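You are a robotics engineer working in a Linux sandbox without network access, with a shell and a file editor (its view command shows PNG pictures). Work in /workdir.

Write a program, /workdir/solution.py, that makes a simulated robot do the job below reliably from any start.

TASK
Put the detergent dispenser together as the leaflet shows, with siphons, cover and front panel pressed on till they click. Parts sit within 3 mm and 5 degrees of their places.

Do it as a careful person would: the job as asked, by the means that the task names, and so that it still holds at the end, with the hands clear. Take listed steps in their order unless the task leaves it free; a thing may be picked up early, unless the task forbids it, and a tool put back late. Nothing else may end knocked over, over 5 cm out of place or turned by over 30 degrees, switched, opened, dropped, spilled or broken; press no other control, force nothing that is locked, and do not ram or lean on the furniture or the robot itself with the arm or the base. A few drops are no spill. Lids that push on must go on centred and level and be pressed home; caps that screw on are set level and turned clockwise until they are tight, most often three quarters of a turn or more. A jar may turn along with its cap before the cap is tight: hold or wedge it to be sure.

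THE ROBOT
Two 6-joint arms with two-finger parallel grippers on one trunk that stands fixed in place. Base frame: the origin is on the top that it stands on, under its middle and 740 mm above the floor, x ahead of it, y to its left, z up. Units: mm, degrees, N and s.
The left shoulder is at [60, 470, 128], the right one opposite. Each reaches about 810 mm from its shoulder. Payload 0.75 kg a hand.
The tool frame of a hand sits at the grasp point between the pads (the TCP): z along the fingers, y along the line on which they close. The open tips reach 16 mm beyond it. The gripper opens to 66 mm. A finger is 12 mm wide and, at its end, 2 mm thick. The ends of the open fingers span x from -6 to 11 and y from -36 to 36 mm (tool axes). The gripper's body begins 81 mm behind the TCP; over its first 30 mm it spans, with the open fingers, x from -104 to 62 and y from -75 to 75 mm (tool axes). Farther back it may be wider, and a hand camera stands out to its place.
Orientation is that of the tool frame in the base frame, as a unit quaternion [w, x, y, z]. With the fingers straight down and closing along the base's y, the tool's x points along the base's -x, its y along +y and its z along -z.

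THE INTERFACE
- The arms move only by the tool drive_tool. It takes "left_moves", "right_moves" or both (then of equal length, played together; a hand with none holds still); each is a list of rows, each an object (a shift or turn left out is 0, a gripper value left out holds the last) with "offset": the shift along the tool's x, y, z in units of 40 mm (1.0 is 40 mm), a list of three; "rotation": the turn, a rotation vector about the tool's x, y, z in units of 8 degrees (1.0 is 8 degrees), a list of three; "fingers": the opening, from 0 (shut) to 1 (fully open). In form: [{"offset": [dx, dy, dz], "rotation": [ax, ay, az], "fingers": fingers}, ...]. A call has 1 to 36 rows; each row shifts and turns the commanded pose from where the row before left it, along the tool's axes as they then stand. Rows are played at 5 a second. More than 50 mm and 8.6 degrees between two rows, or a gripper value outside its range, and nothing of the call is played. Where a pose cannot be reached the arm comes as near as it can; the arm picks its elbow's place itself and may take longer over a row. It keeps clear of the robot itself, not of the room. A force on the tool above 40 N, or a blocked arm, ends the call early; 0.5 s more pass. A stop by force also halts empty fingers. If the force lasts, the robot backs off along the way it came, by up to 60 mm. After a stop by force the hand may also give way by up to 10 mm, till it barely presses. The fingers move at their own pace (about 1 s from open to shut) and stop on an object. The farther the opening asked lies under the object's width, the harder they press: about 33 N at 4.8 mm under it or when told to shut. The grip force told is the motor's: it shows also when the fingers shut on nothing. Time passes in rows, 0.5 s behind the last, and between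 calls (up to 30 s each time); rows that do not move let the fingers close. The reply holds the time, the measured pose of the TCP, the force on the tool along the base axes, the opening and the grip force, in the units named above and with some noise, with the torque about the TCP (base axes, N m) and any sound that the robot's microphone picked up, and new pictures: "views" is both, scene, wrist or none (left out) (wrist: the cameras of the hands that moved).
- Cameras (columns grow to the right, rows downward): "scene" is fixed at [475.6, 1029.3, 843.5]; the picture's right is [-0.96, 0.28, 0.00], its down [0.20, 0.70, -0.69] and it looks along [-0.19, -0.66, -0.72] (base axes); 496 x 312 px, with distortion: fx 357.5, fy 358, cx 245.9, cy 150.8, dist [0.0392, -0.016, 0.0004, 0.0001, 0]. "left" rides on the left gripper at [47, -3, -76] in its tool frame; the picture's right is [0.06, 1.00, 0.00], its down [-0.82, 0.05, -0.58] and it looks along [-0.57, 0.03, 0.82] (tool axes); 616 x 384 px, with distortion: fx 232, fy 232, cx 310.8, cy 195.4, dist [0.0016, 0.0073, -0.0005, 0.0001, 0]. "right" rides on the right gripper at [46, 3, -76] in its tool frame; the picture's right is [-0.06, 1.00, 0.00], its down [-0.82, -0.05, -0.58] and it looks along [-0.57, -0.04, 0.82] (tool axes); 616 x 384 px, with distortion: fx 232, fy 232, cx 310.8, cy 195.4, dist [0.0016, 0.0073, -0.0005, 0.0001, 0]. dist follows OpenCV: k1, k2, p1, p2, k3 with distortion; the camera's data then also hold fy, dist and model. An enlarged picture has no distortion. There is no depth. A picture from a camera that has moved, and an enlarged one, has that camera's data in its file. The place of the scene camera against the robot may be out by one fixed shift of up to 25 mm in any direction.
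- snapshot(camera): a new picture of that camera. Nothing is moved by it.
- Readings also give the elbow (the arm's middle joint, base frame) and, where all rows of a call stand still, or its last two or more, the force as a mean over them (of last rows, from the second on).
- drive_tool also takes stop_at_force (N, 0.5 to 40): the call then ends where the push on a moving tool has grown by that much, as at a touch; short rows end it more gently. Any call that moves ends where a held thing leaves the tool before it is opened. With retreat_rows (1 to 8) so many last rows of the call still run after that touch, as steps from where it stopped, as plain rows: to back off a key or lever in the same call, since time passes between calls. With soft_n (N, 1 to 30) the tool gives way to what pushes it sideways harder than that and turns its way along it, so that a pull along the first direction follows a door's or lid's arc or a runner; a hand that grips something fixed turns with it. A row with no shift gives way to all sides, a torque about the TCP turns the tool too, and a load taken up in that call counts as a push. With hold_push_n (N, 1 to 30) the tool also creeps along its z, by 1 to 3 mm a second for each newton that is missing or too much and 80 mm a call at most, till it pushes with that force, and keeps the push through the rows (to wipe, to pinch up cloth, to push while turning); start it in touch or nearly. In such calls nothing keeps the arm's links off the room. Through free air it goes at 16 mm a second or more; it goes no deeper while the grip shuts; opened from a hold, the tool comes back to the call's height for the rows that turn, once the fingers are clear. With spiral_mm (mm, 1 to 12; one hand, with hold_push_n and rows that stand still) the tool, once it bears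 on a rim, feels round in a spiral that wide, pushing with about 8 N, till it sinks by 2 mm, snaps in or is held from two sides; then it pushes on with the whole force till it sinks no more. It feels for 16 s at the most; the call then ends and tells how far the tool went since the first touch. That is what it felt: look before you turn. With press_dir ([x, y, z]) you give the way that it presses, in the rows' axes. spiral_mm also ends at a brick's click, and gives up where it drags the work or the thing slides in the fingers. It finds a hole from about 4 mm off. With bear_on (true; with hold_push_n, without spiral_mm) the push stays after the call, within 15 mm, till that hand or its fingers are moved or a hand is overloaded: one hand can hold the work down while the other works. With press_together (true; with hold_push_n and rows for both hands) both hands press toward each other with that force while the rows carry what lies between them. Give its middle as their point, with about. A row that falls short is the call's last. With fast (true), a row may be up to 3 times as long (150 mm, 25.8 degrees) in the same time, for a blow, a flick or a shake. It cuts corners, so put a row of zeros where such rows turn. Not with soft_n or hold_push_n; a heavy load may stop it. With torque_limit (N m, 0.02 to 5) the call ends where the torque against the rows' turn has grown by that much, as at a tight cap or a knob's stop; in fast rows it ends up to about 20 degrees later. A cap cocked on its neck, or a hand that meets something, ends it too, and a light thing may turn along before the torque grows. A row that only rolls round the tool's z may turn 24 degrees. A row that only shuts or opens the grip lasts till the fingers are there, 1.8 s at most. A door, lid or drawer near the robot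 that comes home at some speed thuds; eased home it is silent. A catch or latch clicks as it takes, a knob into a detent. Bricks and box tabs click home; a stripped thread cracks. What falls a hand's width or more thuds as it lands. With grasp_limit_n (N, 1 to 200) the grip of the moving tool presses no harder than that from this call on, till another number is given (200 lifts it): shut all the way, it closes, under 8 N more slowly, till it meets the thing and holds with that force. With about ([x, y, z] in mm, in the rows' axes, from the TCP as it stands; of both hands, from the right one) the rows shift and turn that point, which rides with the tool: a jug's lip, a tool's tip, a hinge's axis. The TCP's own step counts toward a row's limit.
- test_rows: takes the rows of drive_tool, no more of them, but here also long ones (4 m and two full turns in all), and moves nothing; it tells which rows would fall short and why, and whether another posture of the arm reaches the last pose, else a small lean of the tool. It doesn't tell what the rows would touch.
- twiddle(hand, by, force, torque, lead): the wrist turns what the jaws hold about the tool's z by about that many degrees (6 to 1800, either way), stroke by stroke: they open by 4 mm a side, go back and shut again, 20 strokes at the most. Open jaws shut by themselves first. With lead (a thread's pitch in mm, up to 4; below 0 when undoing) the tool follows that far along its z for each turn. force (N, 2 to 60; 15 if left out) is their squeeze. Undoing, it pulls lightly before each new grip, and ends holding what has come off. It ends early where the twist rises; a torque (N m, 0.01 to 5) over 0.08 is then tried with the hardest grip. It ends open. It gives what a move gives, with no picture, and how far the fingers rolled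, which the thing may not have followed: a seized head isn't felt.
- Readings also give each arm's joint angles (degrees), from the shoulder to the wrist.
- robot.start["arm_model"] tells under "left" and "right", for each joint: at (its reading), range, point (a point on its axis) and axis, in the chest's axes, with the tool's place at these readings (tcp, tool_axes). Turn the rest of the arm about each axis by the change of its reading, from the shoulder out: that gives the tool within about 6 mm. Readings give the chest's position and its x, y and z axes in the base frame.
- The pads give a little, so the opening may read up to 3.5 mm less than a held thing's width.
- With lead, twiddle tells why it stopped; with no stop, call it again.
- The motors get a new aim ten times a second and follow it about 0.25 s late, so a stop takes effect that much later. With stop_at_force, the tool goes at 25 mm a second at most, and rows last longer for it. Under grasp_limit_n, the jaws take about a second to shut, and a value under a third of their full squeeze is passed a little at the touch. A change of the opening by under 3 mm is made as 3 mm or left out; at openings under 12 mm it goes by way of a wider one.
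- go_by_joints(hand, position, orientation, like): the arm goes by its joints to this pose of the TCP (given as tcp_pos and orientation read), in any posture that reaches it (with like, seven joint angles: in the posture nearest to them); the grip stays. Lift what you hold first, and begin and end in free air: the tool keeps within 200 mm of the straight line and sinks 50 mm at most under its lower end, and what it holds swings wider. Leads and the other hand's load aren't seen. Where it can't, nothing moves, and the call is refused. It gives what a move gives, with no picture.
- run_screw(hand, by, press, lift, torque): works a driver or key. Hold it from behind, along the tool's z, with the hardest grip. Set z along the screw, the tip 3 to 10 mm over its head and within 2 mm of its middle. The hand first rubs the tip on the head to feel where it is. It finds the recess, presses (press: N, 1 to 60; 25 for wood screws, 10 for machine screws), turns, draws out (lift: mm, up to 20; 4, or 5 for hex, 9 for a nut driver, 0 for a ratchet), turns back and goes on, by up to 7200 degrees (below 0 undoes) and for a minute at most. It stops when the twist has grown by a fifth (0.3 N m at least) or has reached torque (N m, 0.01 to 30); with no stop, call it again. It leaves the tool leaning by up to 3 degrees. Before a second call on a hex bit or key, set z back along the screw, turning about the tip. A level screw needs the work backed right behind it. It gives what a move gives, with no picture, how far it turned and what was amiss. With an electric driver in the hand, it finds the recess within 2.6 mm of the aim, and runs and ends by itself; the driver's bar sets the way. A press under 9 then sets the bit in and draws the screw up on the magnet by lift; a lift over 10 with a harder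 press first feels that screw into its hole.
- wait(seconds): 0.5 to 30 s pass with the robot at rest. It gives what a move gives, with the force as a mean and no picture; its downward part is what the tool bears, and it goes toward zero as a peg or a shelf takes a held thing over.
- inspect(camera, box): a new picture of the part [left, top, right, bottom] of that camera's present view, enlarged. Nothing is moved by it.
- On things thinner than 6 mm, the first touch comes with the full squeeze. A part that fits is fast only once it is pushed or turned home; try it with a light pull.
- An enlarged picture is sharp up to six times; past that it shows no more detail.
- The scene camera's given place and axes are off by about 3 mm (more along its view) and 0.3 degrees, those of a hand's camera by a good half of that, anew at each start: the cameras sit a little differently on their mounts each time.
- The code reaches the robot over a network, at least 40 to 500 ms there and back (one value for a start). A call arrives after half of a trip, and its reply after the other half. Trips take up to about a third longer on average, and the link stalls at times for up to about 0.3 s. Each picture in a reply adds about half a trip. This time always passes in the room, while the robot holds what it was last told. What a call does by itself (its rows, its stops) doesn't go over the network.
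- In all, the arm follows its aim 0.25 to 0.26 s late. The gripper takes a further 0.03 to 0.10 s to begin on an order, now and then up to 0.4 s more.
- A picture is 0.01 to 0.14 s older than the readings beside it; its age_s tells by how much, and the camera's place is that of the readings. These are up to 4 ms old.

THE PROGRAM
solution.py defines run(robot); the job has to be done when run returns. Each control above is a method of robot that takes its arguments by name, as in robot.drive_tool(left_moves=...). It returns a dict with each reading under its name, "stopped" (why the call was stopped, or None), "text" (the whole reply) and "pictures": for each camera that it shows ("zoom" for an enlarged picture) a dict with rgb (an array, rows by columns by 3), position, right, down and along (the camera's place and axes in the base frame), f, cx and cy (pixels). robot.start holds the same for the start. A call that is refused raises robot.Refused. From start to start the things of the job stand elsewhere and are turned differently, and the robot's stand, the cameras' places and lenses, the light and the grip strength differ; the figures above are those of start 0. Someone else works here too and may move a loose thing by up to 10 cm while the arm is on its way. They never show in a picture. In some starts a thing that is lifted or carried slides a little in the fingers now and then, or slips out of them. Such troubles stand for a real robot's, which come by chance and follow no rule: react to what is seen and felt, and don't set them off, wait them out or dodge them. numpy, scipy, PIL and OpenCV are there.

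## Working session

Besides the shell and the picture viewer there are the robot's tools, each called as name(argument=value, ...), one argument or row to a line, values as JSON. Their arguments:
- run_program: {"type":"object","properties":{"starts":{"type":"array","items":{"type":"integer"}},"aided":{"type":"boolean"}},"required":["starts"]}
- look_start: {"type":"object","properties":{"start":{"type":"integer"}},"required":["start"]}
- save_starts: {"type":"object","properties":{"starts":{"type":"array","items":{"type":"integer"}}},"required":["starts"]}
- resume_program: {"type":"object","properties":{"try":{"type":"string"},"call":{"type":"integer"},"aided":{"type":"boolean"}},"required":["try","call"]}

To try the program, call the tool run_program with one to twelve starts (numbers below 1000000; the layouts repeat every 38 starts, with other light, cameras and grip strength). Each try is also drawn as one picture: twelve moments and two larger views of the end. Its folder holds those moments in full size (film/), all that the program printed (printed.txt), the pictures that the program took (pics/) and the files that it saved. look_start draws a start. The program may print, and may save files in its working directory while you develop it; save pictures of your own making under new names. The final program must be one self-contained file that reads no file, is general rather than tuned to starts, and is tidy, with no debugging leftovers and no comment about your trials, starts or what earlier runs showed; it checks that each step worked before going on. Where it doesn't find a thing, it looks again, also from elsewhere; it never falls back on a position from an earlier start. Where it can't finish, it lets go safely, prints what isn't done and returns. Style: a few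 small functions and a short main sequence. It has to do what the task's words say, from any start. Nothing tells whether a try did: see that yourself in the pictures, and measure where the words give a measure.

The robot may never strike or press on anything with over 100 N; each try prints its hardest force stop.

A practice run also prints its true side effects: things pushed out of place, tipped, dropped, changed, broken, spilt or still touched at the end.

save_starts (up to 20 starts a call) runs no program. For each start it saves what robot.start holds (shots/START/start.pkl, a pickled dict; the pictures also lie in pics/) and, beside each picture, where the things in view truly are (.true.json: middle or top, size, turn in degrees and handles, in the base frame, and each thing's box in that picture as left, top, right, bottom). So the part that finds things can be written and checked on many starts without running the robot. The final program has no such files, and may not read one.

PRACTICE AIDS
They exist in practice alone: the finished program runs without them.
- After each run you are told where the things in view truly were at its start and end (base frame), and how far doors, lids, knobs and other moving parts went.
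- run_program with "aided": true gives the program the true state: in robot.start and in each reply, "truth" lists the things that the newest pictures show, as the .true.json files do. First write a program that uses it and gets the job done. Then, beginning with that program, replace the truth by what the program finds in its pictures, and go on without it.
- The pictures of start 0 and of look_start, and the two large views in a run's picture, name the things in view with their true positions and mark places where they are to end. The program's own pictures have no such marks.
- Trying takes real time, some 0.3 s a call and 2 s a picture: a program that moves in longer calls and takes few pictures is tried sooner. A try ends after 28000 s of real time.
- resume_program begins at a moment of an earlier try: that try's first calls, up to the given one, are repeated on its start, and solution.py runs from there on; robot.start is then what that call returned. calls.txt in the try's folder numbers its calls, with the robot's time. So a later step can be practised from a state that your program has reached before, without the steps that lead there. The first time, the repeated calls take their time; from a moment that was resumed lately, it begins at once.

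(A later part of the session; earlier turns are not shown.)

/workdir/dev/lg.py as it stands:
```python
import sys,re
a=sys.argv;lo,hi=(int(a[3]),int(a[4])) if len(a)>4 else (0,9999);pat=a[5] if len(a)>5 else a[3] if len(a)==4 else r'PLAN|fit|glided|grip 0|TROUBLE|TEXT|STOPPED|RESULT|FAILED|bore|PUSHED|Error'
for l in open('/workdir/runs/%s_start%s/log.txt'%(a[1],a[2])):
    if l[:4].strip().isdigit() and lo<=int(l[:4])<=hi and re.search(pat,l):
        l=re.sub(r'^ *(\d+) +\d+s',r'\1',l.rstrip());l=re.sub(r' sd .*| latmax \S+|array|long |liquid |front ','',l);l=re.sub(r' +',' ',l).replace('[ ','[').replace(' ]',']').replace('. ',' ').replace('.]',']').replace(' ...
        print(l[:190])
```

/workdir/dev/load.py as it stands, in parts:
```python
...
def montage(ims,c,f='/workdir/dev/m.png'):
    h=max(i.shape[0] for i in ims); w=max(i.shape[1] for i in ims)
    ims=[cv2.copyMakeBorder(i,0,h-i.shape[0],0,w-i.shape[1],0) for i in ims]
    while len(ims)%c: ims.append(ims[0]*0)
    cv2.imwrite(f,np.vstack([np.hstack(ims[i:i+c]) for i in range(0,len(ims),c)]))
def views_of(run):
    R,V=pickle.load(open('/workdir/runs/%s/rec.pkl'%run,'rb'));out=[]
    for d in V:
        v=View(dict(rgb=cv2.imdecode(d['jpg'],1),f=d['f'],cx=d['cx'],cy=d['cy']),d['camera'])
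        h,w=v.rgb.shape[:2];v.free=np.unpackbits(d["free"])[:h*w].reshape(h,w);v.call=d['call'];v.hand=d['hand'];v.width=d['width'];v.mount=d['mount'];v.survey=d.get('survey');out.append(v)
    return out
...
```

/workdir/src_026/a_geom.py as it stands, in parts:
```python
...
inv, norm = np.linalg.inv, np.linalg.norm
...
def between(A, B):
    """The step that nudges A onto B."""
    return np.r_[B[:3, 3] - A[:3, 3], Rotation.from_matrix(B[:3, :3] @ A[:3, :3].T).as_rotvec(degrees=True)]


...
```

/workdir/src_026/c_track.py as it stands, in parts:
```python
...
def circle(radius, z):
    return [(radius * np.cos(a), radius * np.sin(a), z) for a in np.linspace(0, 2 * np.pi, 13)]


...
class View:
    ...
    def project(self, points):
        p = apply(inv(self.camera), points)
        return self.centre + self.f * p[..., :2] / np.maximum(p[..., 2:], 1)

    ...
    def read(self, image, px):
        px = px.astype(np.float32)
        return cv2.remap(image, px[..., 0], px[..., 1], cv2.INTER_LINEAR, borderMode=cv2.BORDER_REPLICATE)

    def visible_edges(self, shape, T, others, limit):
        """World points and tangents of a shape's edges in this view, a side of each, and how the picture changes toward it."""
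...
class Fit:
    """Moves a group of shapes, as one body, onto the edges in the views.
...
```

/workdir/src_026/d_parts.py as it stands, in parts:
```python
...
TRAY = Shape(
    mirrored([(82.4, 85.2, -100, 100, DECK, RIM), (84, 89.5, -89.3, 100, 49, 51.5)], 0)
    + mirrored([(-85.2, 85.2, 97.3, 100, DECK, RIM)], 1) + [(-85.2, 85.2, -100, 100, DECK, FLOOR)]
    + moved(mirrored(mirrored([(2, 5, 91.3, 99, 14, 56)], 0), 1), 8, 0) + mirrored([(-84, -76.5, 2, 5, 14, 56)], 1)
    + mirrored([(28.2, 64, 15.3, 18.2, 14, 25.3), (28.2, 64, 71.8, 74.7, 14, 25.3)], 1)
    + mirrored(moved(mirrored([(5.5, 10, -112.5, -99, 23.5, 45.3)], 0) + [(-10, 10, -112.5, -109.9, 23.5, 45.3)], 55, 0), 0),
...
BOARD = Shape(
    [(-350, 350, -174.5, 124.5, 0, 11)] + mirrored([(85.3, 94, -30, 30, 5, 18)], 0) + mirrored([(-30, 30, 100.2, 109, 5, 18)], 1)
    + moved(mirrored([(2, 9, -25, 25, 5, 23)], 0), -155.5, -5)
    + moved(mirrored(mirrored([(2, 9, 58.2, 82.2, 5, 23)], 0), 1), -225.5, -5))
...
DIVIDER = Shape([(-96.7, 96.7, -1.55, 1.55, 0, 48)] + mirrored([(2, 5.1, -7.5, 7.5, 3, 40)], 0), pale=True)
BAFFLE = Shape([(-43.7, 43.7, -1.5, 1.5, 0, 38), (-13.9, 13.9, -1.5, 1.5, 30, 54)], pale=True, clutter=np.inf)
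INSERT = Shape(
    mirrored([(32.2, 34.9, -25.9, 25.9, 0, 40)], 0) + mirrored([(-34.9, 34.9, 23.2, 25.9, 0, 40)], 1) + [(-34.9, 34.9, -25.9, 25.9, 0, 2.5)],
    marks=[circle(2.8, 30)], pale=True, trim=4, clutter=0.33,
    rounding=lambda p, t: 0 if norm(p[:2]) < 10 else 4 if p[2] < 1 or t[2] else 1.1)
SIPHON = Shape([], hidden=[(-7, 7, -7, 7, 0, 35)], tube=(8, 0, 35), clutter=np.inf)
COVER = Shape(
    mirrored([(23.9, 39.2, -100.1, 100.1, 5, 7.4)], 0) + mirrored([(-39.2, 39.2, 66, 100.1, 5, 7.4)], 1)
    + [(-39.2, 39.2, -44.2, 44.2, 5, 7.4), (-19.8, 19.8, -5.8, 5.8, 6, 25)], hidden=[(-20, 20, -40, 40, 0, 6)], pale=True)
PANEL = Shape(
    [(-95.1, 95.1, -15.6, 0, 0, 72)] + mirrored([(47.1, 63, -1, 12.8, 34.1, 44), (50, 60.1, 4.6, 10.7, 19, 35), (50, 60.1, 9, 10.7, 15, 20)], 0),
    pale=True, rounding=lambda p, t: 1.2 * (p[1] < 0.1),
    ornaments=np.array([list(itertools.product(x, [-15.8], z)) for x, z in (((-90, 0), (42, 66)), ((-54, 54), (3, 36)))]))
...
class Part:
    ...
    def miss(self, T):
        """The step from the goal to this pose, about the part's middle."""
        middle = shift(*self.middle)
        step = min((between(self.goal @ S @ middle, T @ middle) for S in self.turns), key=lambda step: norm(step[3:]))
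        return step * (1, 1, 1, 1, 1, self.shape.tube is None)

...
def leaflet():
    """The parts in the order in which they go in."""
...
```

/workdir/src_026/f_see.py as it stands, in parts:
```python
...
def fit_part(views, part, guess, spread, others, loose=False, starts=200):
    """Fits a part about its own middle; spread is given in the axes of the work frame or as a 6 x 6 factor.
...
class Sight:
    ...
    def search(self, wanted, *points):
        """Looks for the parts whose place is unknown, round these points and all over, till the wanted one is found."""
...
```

View /workdir/dev/m.png

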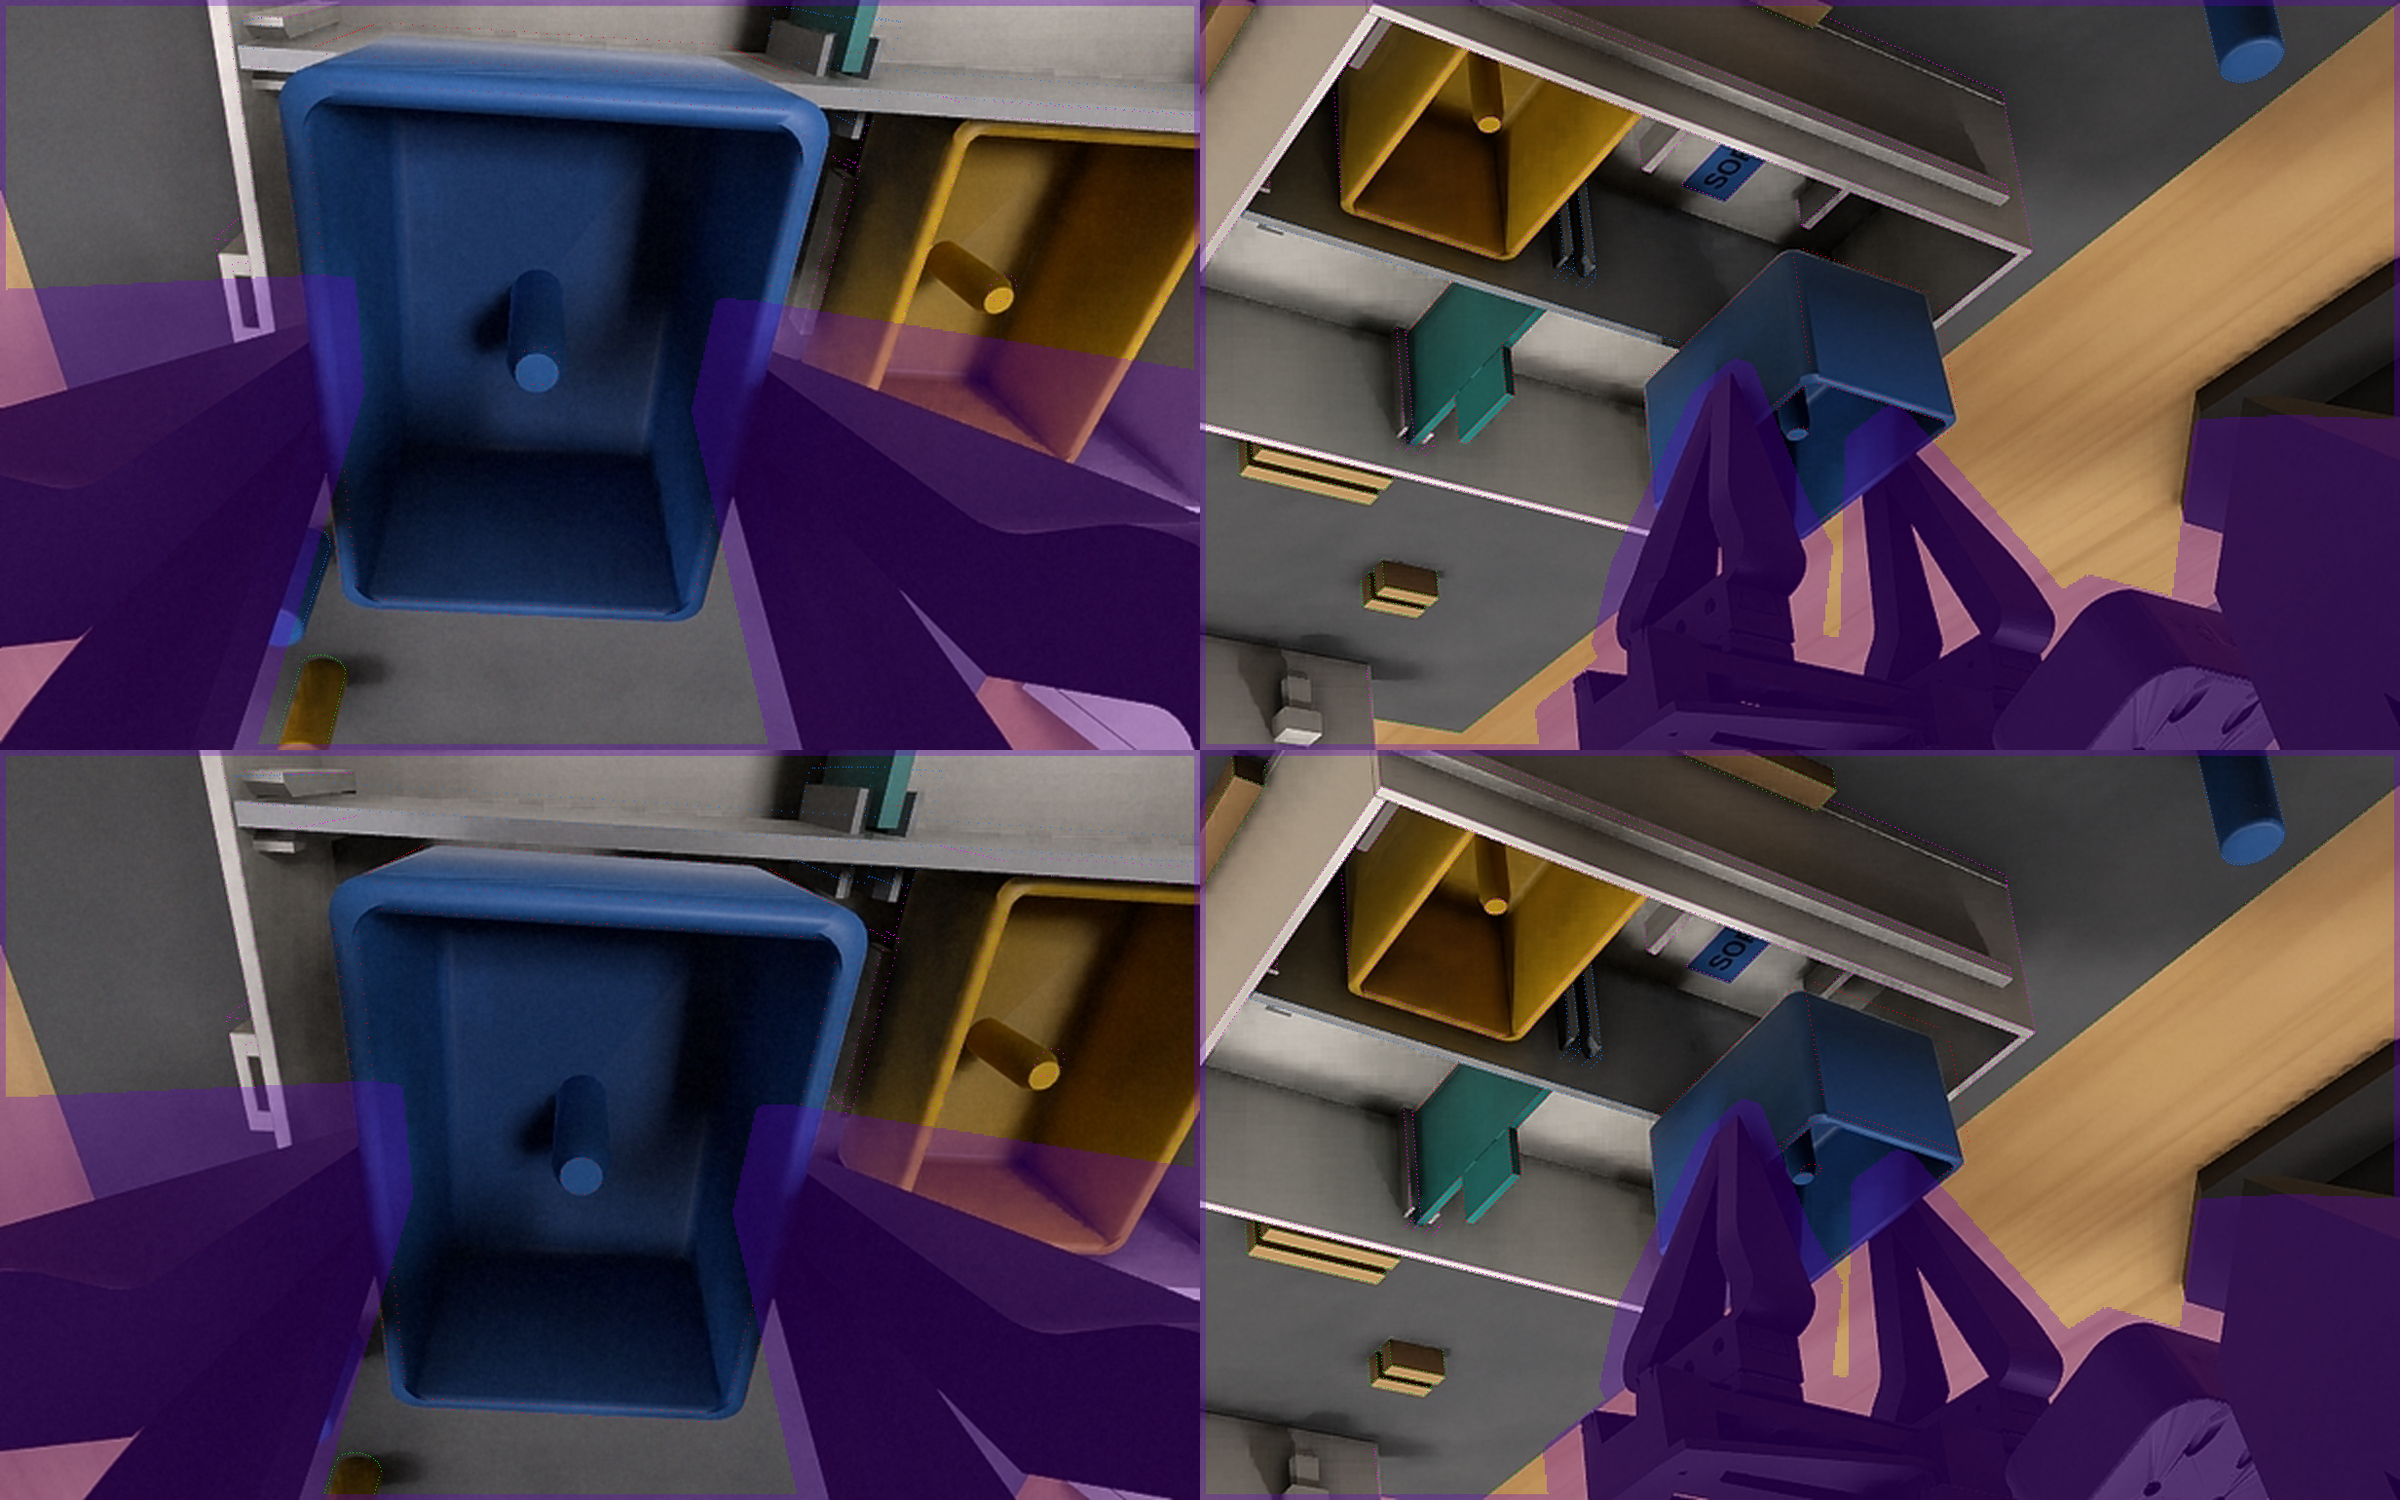

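```bash
cd /workdir && cat > dev/t36.py <<'E'
exec(open('/workdir/dev/load.py').read())
SH=[TRAY,BOARD,DIVIDER,BAFFLE,INSERT,SIPHON,COVER,PANEL];PP={p.name:p for p in leaflet()}
run=sys.argv[1];calls=list(map(int,sys.argv[2:]))
V=views_of(run);F=pickle.load(open('/workdir/runs/%s/fits.pkl'%run,'rb'));ims=[]
for c in calls:
    v=[v for v in V if v.call==c][0];f=[f for f in F if f[0]>=c][0];oth=[(SH[i],T) for i,T in f[5]]
    im=cv2.resize(v.rgb[...,::-1],None,fx=2,fy=2,interpolation=cv2.INTER_CUBIC);pl=oth+[(PP[f[1]].shape,f[7])]
    for i,(s,T) in enumerate(pl):
        p,*_=v.visible_edges(s,T,pl[:i]+pl[i+1:],5000)
        for u in (v.project(p)+.5)*2-.5: cv2.circle(im,u.round().astype(int),1,(0,0,255) if i<2 else (0,255,0),-1)
    ims.append(im[:, 150:1100])
montage(ims,2)
E
python3 dev/t36.py 026_start234 176 181
```

```text
(no output)
```

View /workdir/dev/m.png

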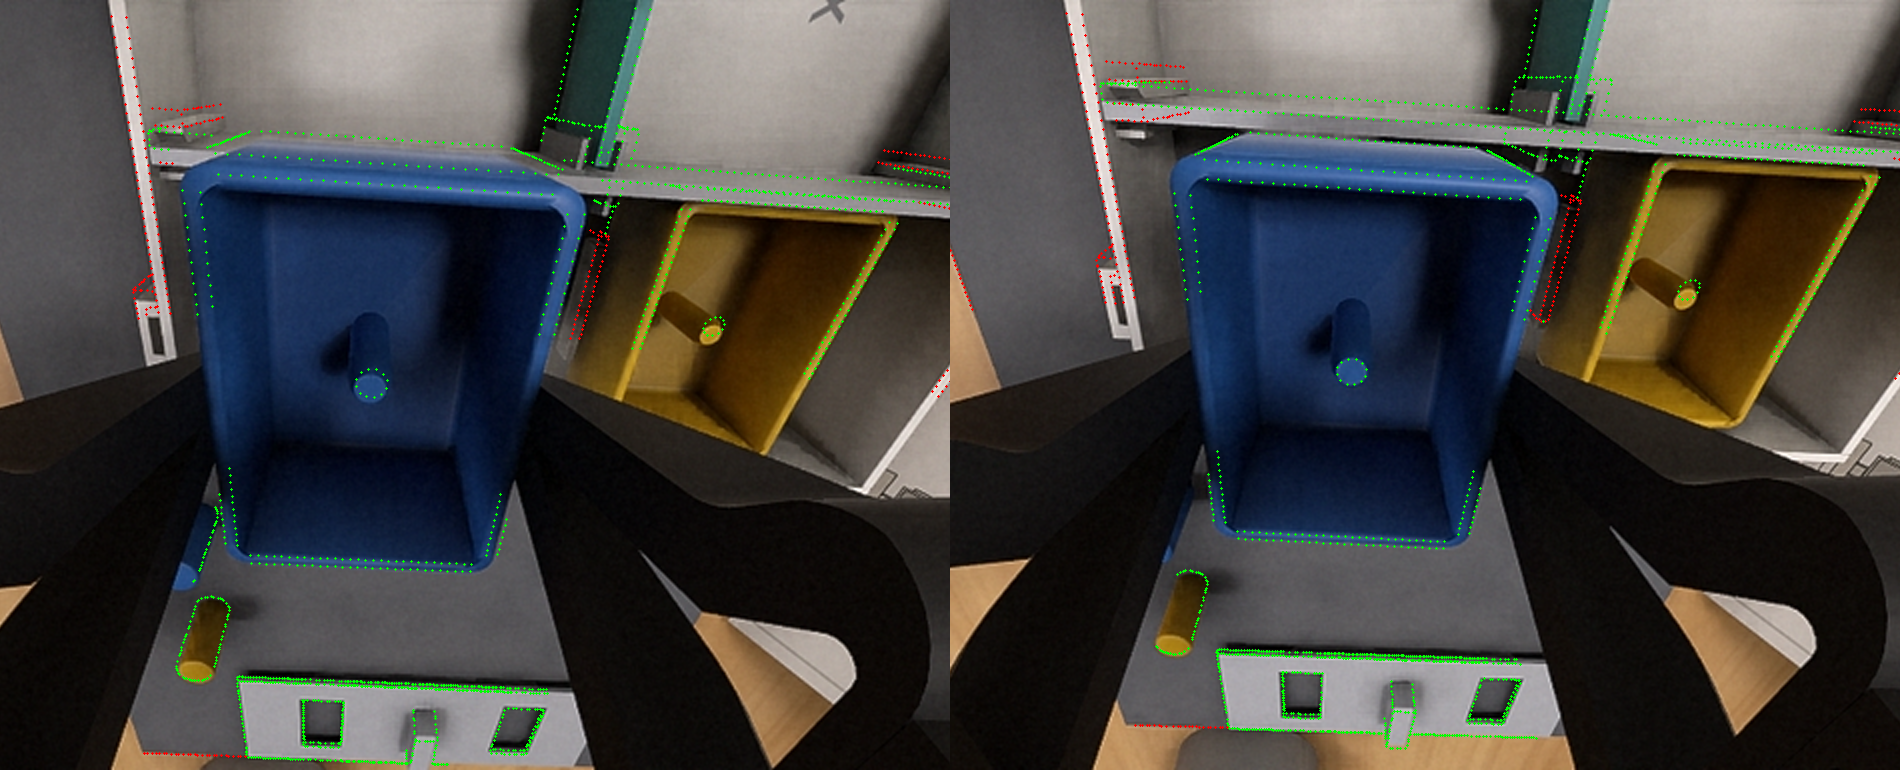

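```bash
cd /workdir && cat > dev/t37.py <<'E'
# in-hand score statistics per part
import glob,re,collections,numpy as np
S=collections.defaultdict(list)
for f in sorted(glob.glob('/workdir/runs/02[1-6]*/log.txt')):
    held=False
    L=open(f).read().split('\n')
    for i,l in enumerate(L):
        if 'grip 0 ->' in l: held=float(l.split('->')[1])>0.5;n=0
        if 'PLAN' in l or 'RESULT' in l or 'TROUBLE' in l: held=False
        m=re.search(r' fit (.*?) m(\S+) n(\d+) \[(.*?)\]',l)
        if m and held and n<2:
            n+=1;S[m[1]].append((round(float(m[2])-1.2/np.sqrt(int(m[3])+1),2),f.split('/')[3][:3]+'/'+f.split('/')[3][9:]+':'+l[:4].strip()))
for k,v in S.items():
    s=np.array([x[0] for x in v]);print(k,len(s),np.percentile(s,[5,25,50,75,95]).round(2),[x for x in sorted(v)[:7]])
E
python3 dev/t37.py | sed 's/np.float64//g'
cat > dev/t38.py <<'E'
# relocate the hand camera with installed parts, refit the held part
exec(open('/workdir/dev/load.py').read())
import os
SH=[TRAY,BOARD,DIVIDER,BAFFLE,INSERT,SIPHON,COVER,PANEL];PL=leaflet();PP={p.name:p for p in PL}
pat=sys.argv[1]
for run in sorted(sum([glob.glob('/workdir/runs/'+a+'*') for a in sys.argv[2:]],[])):
    if not os.path.exists(run+'/fits.pkl'): continue
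    V=views_of(os.path.basename(run));F=pickle.load(open(run+'/fits.pkl','rb'));out=[];cnt={}
    for f in F:
        if pat not in f[1] or len(f[2])<2 or np.ndim(f[4])==1: continue
        cnt[f[1]]=cnt.get(f[1],0)+1
        if cnt[f[1]]>2: continue
        P=PP[f[1]];oth=[(SH[i],T) for i,T in f[5]];vs=[copy.copy(V[i]) for i in f[2]]
        lv=copy.copy(V[f[2][0]-1] if np.ptp(P.shape.corners,axis=0).max()<80 else V[f[2][0]]);cam=lv.camera
        grp=oth[:2];rest=[(P.shape,f[7])]
        for s,T in oth[2:]:
            q=[p for p in PL if p.shape.boxes is s.boxes and norm(p.miss(T)[:3])<5]
            (grp if q else rest).append((q[0].shape if q else s,T))
        t=time.time();g=Fit([lv],[(s,inv(cam)@T) for s,T in grp],cam,np.array([4,4,3,.7,.7,.7]),rest);t=time.time()-t
        new=cam@inv(g.pose)@cam;vs[0].camera=new;D=new@inv(cam)
        h=fit_part(vs,P,D@f[3],f[4],oth)
        out.append('%d m%.2f d%s %.2f>%.2f'%(f[0],g.match,between(f[7],h.pose)[:3].round(1),f[8],h.match))
    print(os.path.basename(run)[:3],os.path.basename(run)[9:],' | '.join(out),'%.1fs'%t,flush=True)
E
python3 dev/t38.py insert 026 024 | sed 's/  */ /g'
```

```text
long divider 96 [0.43 0.47 0.53 0.57 0.72] [((0.32), '026/246:46'), ((0.33), '026/246:40'), ((0.42), '024/205:47'), ((0.42), '024/220:47'), ((0.43), '026/244:48'), ((0.43), '026/260:45'), ((0.44), '022/62:40')]
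liquid baffle 68 [0.43 0.46 0.49 0.52 0.54] [((0.34), '021/33:115'), ((0.4), '021/33:118'), ((0.42), '021/34:461'), ((0.43), '021/34:465'), ((0.43), '023/49:81'), ((0.43), '023/50:86'), ((0.43), '023/50:89')]
bleach insert 66 [0.36 0.41 0.44 0.46 0.49] [((0.36), '023/58:203'), ((0.36), '026/205:176'), ((0.36), '026/205:181'), ((0.36), '026/244:137'), ((0.37), '024/217:399'), ((0.38), '021/33:173'), ((0.38), '022/45:130')]
softener insert 92 [0.33 0.38 0.4  0.43 0.46] [((0.2), '026/234:584'), ((0.2), '026/234:592'), ((0.27), '026/234:567'), ((0.32), '026/234:384'), ((0.32), '026/234:529'), ((0.33), '026/234:179'), ((0.34), '021/33:766')]
bleach siphon 92 [0.36 0.44 0.48 0.58 0.65] [((-0.12), '021/34:768'), ((0.34), '024/220:289'), ((0.35), '023/50:314'), ((0.35), '023/63:288'), ((0.36), '023/50:307'), ((0.36), '026/205:275'), ((0.38), '023/49:244')]
softener siphon 92 [0.32 0.38 0.43 0.52 0.61] [((0.15), '024/203:292'), ((0.23), '023/58:372'), ((0.26), '023/63:399'), ((0.29), '023/63:390'), ((0.31), '026/263:360'), ((0.33), '022/45:395'), ((0.33), '023/50:378')]
cover 56 [0.51 0.54 0.57 0.59 0.62] [((0.46), '024/211:362'), ((0.49), '021/34:998'), ((0.51), '023/52:339'), ((0.51), '026/211:350'), ((0.52), '024/211:367'), ((0.52), '026/211:355'), ((0.52), '026/260:535')]
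front panel 108 [0.43 0.49 0.52 0.56 0.68] [((0.34), '023/47:472'), ((0.36), '026/205:525'), ((0.42), '023/50:483'), ((0.42), '024/214:549'), ((0.42), '026/260:593'), ((0.42), '026/263:460'), ((0.44), '024/217:786')]
024 200 174 m0.77 d[ 0. 0. -0.] 0.53>0.53 | 182 m0.74 d[-0. -0.1 -0. ] 0.50>0.50 | 223 m0.71 d[ 0. -0.3 -0.2] 0.48>0.48 | 228 m0.70 d[-0. -0.2 -0.2] 0.48>0.48 0.7s
024 203 128 m0.57 d[-4.8 0.2 0. ] 0.47>0.44 | 133 m0.58 d[-1.9 0.1 -0.7] 0.49>0.45 | 179 m0.57 d[-2.7 -0.1 0.2] 0.47>0.41 | 184 m0.56 d[-2.1 -0.2 -0.5] 0.47>0.42 0.7s
024 214 173 m0.58 d[0.1 0.1 0.1] 0.48>0.48 | 179 m0.61 d[ 0.1 -0. 0.1] 0.47>0.48 | 218 m0.69 d[ 0. -0.1 -0.1] 0.50>0.50 | 223 m0.69 d[ 0. -0.1 -0.1] 0.51>0.51 0.7s
024 217 399 m0.54 d[ 3.1 -0. 1. ] 0.41>0.41 | 405 m0.50 d[2.6 0.1 0.2] 0.43>0.42 | 458 m0.70 d[ 0. -0.2 -0.1] 0.50>0.50 | 465 m0.69 d[ 0.1 -0.4 0.3] 0.46>0.45 0.6s
024 220 141 m0.57 d[-0.6 -0.1 -0.6] 0.48>0.45 | 146 m0.55 d[-0.8 0.1 -0.2] 0.52>0.48 | 196 m0.54 d[-1.5 -0.2 -0.2] 0.46>0.45 | 203 m0.54 d[-1.3 -0.2 -0.1] 0.46>0.47 0.7s
024 226 140 m0.68 d[-0. -0. 0.] 0.55>0.55 | 146 m0.67 d[-0. -0. 0.] 0.50>0.50 | 189 m0.64 d[ 0. -0.2 -0.2] 0.50>0.51 | 196 m0.63 d[ 0. -0.2 -0.1] 0.50>0.50 0.7s
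026 205 176 m0.58 d[-0.5 -0. -0.1] 0.40>0.42 | 181 m0.58 d[-0.5 0.3 -0.4] 0.40>0.41 | 225 m0.59 d[ 0.6 -0.5 -0.9] 0.40>0.43 | 231 m0.57 d[-1. 0.1 0.1] 0.41>0.42 0.7s
026 211 138 m0.56 d[-0.1 -0.6 0. ] 0.49>0.47 | 145 m0.60 d[ 0. -0.2 -0. ] 0.51>0.49 | 188 m0.63 d[-0.2 -0.2 -0.2] 0.47>0.47 | 194 m0.62 d[ 0. -1.7 -0.9] 0.44>0.45 0.7s
026 217 161 m0.62 d[-0.3 -0.4 -0.2] 0.45>0.46 | 166 m0.61 d[-0.5 0.3 0.1] 0.47>0.46 | 216 m0.72 d[ 0. -0. 0.] 0.48>0.48 | 223 m0.72 d[ 0. -0.2 -0.1] 0.45>0.46 0.6s
026 234 128 m0.64 d[-2.1 -0.1 -0.1] 0.45>0.48 | 133 m0.63 d[ 0. -0. -0.1] 0.49>0.49 | 179 m0.67 d[-2. -0.4 -0.7] 0.37>0.44 | 184 m0.66 d[-3.9 -0.1 0.6] 0.40>0.49 0.7s
026 244 137 m0.61 d[-1.9 -0.3 0.2] 0.41>0.45 | 142 m0.60 d[ 0. -0. -0.1] 0.50>0.50 | 190 m0.64 d[-0.2 -0.1 -0.1] 0.45>0.46 | 196 m0.63 d[ 0. -0.1 -0.2] 0.42>0.43 0.7s
026 246 0.7s
026 260 136 m0.56 d[-0.5 -1.7 -1.4] 0.42>0.41 | 142 m0.54 d[-0.8 0.1 -1.1] 0.45>0.41 | 198 m0.51 d[ 0.4 -0.6 -1.1] 0.42>0.43 | 203 m0.48 d[-0.7 -0.8 -0.7] 0.40>0.43 0.7s
026 263 133 m0.61 d[ 0. 0.1 -0. ] 0.46>0.46 | 141 m0.62 d[ 0.1 -0. -0. ] 0.45>0.44 | 183 m0.58 d[-0.2 -0. -0.1] 0.46>0.46 | 189 m0.59 d[-0.2 -0. -0.1] 0.45>0.45 0.7s
```

```bash
cd /workdir && for r in 024_start203 024_start217 024_start220 026_start260 026_start234 024_start200; do grep -h RESULT runs/$r/log.txt | head -2 | cut -c1-110; done; python3 dev/t36.py 024_start203 125 130; cp dev/m.png dev/a.png; python3 dev/t36.py 024_start217 396 402; python3 -c "
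import cv2,numpy as np
cv2.imwrite('dev/m.png',np.vstack([cv2.imread('dev/a.png')[:520],cv2.imread('dev/m.png')[:520]]))"
```

```text
  66 189s RESULT long divider True [-0.76 -0.46 -1.26  0.   -1.54 -0.15] False None
 112 279s RESULT liquid baffle True [-0.4   0.69  0.51  0.21  0.44  0.07] False None
 331 694s RESULT long divider True [ 0.58  0.92 -1.1  -0.32  0.32  1.34] False None
 381 786s RESULT liquid baffle True [0.35 1.03 0.93 0.22 0.62 0.3 ] False None
  77 201s RESULT long divider True [ 0.05  0.27 -0.72  0.24 -1.56 -0.13] False None
 125 297s RESULT liquid baffle True [-0.41  0.46  0.11 -0.34  0.09  0.45] False None
  74 228s RESULT long divider True [ 0.17  0.59 -0.5   0.01 -1.61 -0.13] False None
 120 335s RESULT liquid baffle True [0.04 0.09 0.98 0.87 0.04 0.37] False None
  64 190s RESULT long divider True [ 0.32  0.33 -0.29 -0.01 -0.08 -0.14] False None
 113 292s RESULT liquid baffle True [-0.26 -0.33  0.23 -0.6   0.23  0.12] False None
 115 308s RESULT long divider True [-0.68 -0.05 -0.02 -0.12  1.03  0.  ] False None
 158 385s RESULT liquid baffle True [-0.29  0.17 -0.22  0.07 -0.25 -0.05] False None
```

View /workdir/dev/m.png

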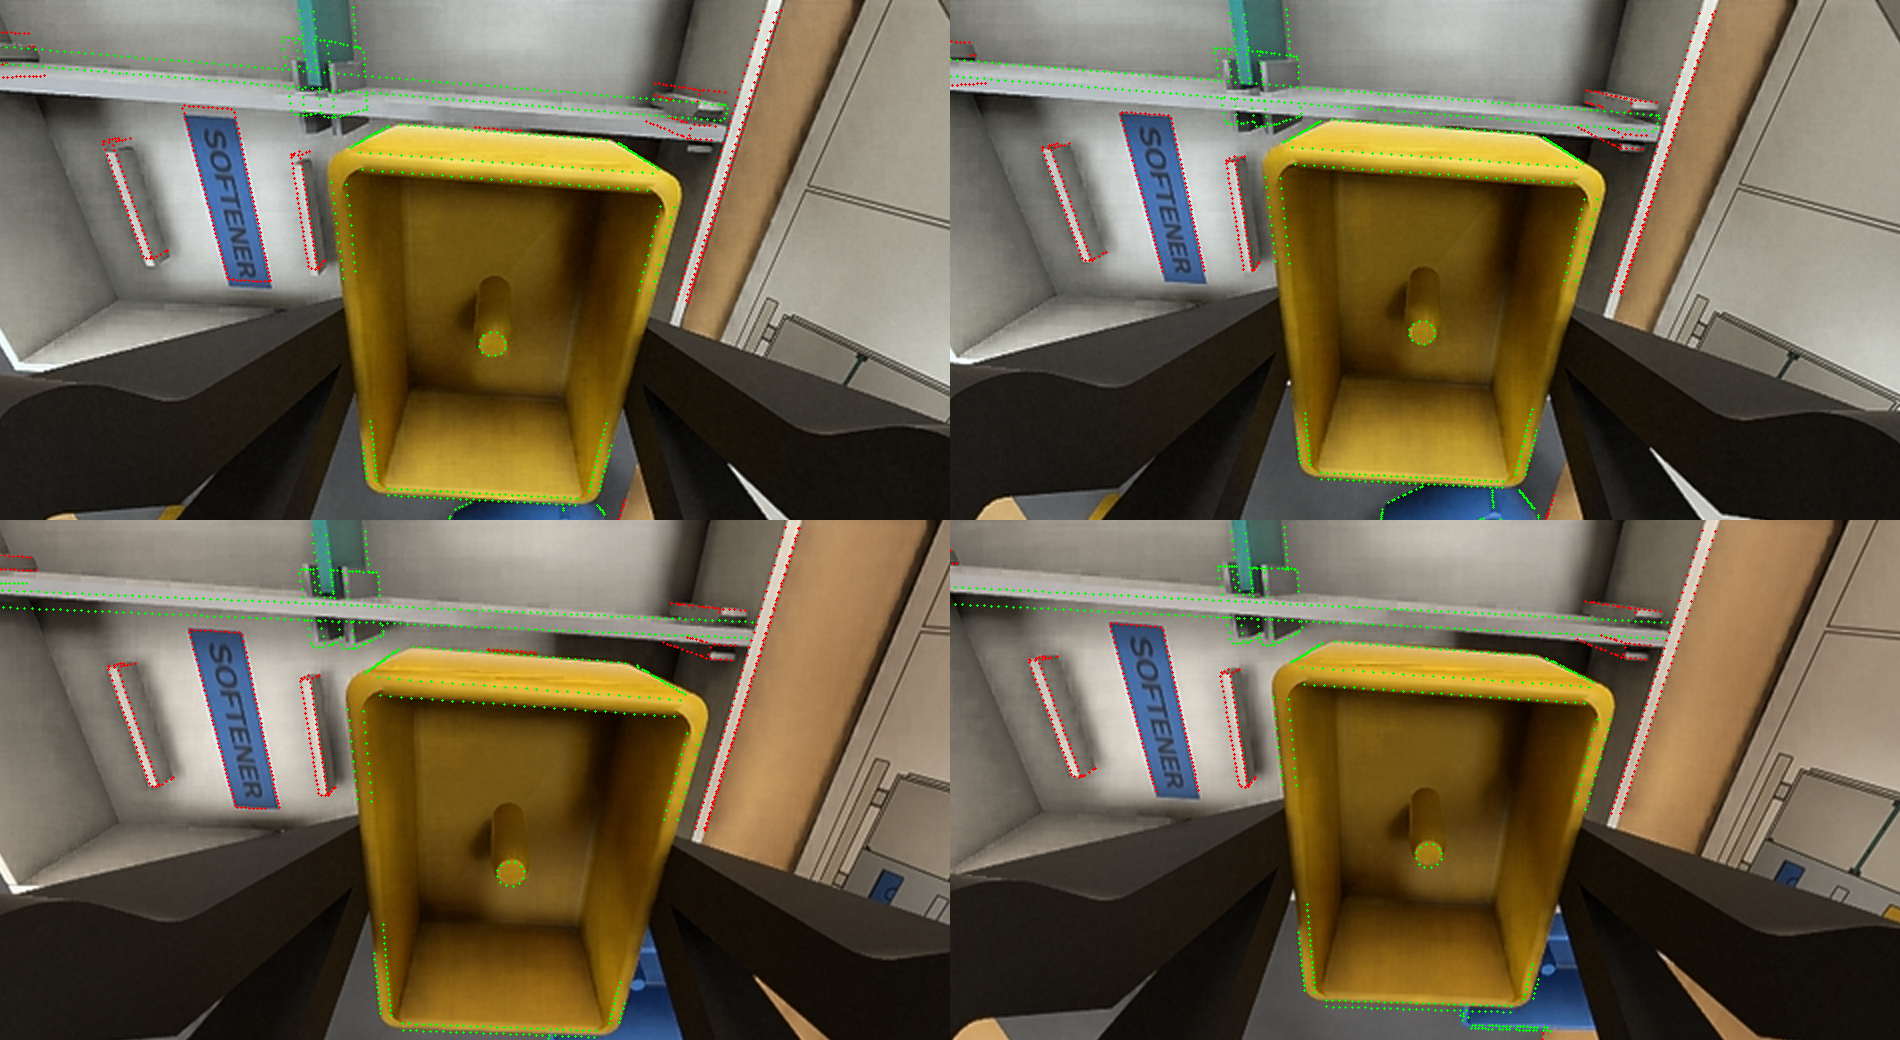

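```bash
cd /workdir && sed -i 's/(grp if q else rest).append((q\[0\].shape if q else s,T))/(grp if q else rest).append((q[0].shape,q[0].goal if q[0].colour in ("pale","teal") else T) if q else (s,T))/' dev/t38.py && python3 dev/t38.py insert 026 024 023| sed 's/  */ /g'
```

```text
023 47 162 m0.59 d[-0.5 -0.2 -0.2] 0.47>0.48 | 168 m0.58 d[-0.5 -0.3 -0.2] 0.46>0.50 | 206 m0.52 d[-1. 0.1 0. ] 0.41>0.42 | 211 m0.52 d[-0.9 -0.2 0.1] 0.42>0.41 0.7s
023 49 129 m0.76 d[-0. -0. -0.] 0.53>0.53 | 136 m0.75 d[-0. -0.1 0. ] 0.49>0.50 | 182 m0.72 d[ 0.4 -0. 0.1] 0.46>0.47 | 187 m0.71 d[ 0.2 -0.4 -0.1] 0.47>0.48 0.7s
023 50 135 m0.55 d[-1.8 -0.3 -0.3] 0.43>0.43 | 142 m0.54 d[-0.9 0.1 -0.5] 0.44>0.49 | 191 m0.64 d[ 0.1 -0.5 -0.2] 0.45>0.46 | 196 m0.62 d[ 0. -0.4 -0.2] 0.49>0.49 0.7s
023 52 127 m0.65 d[-0.1 -0.2 -0. ] 0.45>0.48 | 132 m0.60 d[-0.3 -0.2 -0.1] 0.45>0.49 | 170 m0.58 d[-0.5 -0.3 -0.3] 0.43>0.43 | 176 m0.56 d[-0.3 -0.5 -0.3] 0.42>0.44 0.7s
023 58 198 m0.64 d[-0.7 0.3 0.2] 0.47>0.44 | 203 m0.63 d[ 0. -1.5 0.9] 0.40>0.41 | 251 m0.68 d[ 0.1 -0.4 -0.3] 0.45>0.49 | 258 m0.67 d[-0. -0.1 0.2] 0.45>0.45 0.6s
023 63 183 m0.77 d[-0. -0. -0.] 0.53>0.53 | 189 m0.76 d[-0. -0.1 0. ] 0.53>0.53 | 233 m0.72 d[ 0. -0.5 -0.3] 0.47>0.48 | 238 m0.72 d[ 0. -0.6 -0.3] 0.49>0.48 0.7s
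023 65 0.7s
023 77 139 m0.61 d[-0.3 -0.4 -0.2] 0.48>0.49 | 147 m0.64 d[-0. -0.3 -0. ] 0.45>0.48 | 187 m0.59 d[-0. -0.2 -0.1] 0.45>0.46 | 195 m0.57 d[-0.1 -0.2 -0.1] 0.43>0.44 0.7s
024 200 174 m0.76 d[-0. -0.1 0. ] 0.53>0.54 | 182 m0.74 d[-0. -0.2 -0. ] 0.50>0.51 | 223 m0.71 d[ 0. -0.3 -0.2] 0.48>0.48 | 228 m0.69 d[-0. -0.2 -0.2] 0.48>0.48 0.7s
024 203 128 m0.62 d[-3.3 -0.1 0.1] 0.47>0.51 | 133 m0.62 d[-1. 0.1 0.1] 0.49>0.51 | 179 m0.61 d[-0.8 -0.2 0.1] 0.47>0.46 | 184 m0.61 d[-0.5 -0.3 -0.2] 0.47>0.48 0.7s
024 214 173 m0.58 d[ 0.3 -0. 0. ] 0.48>0.44 | 179 m0.60 d[ 0.4 -0.3 0.1] 0.47>0.48 | 218 m0.67 d[ 0. -0.4 -0.2] 0.50>0.50 | 223 m0.68 d[ 0. -0.3 -0.2] 0.51>0.51 0.7s
024 217 399 m0.67 d[ 0.2 -0.2 0.1] 0.41>0.43 | 405 m0.64 d[-0.2 -0.3 -0.6] 0.43>0.43 | 458 m0.70 d[ 0. -0.2 -0.1] 0.50>0.50 | 465 m0.69 d[ 0.1 -0.4 0.3] 0.46>0.45 0.7s
024 220 141 m0.61 d[-0.3 -0.2 -0.1] 0.48>0.48 | 146 m0.58 d[-0.4 -0.1 -0. ] 0.52>0.50 | 196 m0.59 d[-0.8 -0.3 -0.2] 0.46>0.46 | 203 m0.58 d[-0.6 -0.2 -0.2] 0.46>0.47 0.8s
024 226 140 m0.67 d[-0.1 -0.2 0. ] 0.55>0.54 | 146 m0.65 d[-0. -0.2 0. ] 0.50>0.50 | 189 m0.64 d[ 0. -0.3 -0.2] 0.50>0.51 | 196 m0.62 d[ 0. -0.3 -0.1] 0.50>0.50 0.7s
026 205 176 m0.62 d[-0.4 -0.2 0.1] 0.40>0.44 | 181 m0.57 d[-0.4 0.3 -0.2] 0.40>0.44 | 225 m0.60 d[ 0.5 -0.5 -0.6] 0.40>0.40 | 231 m0.56 d[-0.5 -0.2 -0.2] 0.41>0.42 0.8s
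026 211 138 m0.58 d[-0.6 -0.6 -0.2] 0.49>0.48 | 145 m0.62 d[-0.5 -0.2 -0.1] 0.51>0.50 | 188 m0.60 d[-0.6 -0.1 -0.2] 0.47>0.46 | 194 m0.60 d[-0.4 -1.6 -0.9] 0.44>0.45 0.8s
026 217 161 m0.65 d[ 0. -0.3 -0. ] 0.45>0.45 | 166 m0.63 d[ 0. 0.2 -0.1] 0.47>0.47 | 216 m0.72 d[ 0. -0. 0.] 0.48>0.48 | 223 m0.72 d[ 0. -0.2 -0.1] 0.45>0.46 0.7s
026 234 128 m0.63 d[-2.3 -0. -0.2] 0.45>0.46 | 133 m0.61 d[-0.3 -0. -0.2] 0.49>0.49 | 179 m0.65 d[-2.1 -0.3 -0.7] 0.37>0.44 | 184 m0.63 d[-4.1 -0. 0.7] 0.40>0.49 0.7s
026 244 137 m0.61 d[-2.4 -0.6 0.3] 0.41>0.47 | 142 m0.59 d[ 0.3 -0.4 -0.6] 0.50>0.51 | 190 m0.61 d[-0.7 -0.4 -0.4] 0.45>0.46 | 196 m0.59 d[-0.4 -0.3 -0.4] 0.42>0.43 0.8s
026 246 0.8s
026 260 136 m0.56 d[-0.3 -0.3 -0.4] 0.42>0.45 | 142 m0.56 d[-0.6 1.2 -0.3] 0.45>0.45 | 198 m0.52 d[ 0.7 -0.4 -0.7] 0.42>0.44 | 203 m0.50 d[-0.2 -0.6 -0.3] 0.40>0.40 0.7s
026 263 133 m0.59 d[-0.6 0.1 -0.2] 0.46>0.45 | 141 m0.59 d[-0.7 0.1 -0.1] 0.45>0.45 | 183 m0.54 d[-0.6 -0.1 -0.3] 0.46>0.46 | 189 m0.54 d[-0.6 -0.1 -0.2] 0.45>0.45 0.8s
```

```bash
cd /workdir; diff -rq src src_026; python3 dev/lg.py 026 246 0 400 'PLAN|fit|glided|grip 0|TROUBLE|TEXT|STOPPED|RESULT|FAILED|PUSHED' | cut -c1-170 | head -60
```

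```text
27 PLAN divider grip 21 [-225.9 -28.4 48.8] [-90 0.2 179.1] to [8 0 15.4] [90 0 0] True q [-11 23 93 4 62 37] [-42 11 112 4 56 6]
30 fit divider m0.64 n428 [-225.3 -7.1 15.6] [90 2.8 0.2] step [1.1 -1.8 2.7 -2.9 -0.7 0.1] err 
35 glided left 0.7 off [0.5 0 0.7 0.1 0 -0.1] w16.8 15.9:3 6.6:3 0.7:3
36 grip 0 -> 1.7
40 fit divider m0.38 n648 [6.6 -3 76.7] [101.4 7.5 1.4] step [-0.9 -1.9 -0.8 -7.8 -0.9 0.1] err 
46 fit divider m0.37 n591 [7.8 -3.7 76.7] [101.4 7.4 0.1] step [-0.4 -4.2 7.1 -7.5 -0.9 0.1] err 
52 glided left 9.2 off [-0.8 1.4 9.2 0.6 0.2 0] w1.7 9.1:7 9.1:10 9.1:12 9.2:0
52 PUSHED: not entered
55 fit divider m0.32 n534 [5.7 2 75.5] [101.4 7.3 0.5] step [-1.6 2.1 -0.1 -7.2 -0.7 0.2] err 
65 fit divider m0.34 n474 [8.5 2 77.1] [100.9 7.5 -1] step [-0.6 0.5 5.2 -7.7 -1.9 0.3] err 
73 TROUBLE the hand does not get to where it is sent
74 STOPPED stopped in row 21 (left hand): the held thing left the tool; the commanded pose is now the measured one
74 TROUBLE the part slipped out of the fingers
168 TROUBLE there is no clear way for the hand
168 TROUBLE there is no clear way for the hand
168 TROUBLE there is no clear way for the hand
168 TROUBLE there is no clear way for the hand
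168 TROUBLE there is no clear way for the hand
168 TROUBLE there is no clear way for the hand
168 TROUBLE there is no clear way for the hand
168 TROUBLE there is no clear way for the hand
168 TROUBLE there is no clear way for the hand
168 TROUBLE there is no clear way for the hand
168 TROUBLE there is no clear way for the hand
168 TROUBLE there is no clear way for the hand
168 TROUBLE there is no clear way for the hand
168 TROUBLE there is no clear way for the hand
168 TROUBLE there is no clear way for the hand
168 RESULT divider False False None
168 TROUBLE there is no clear way for the hand
```

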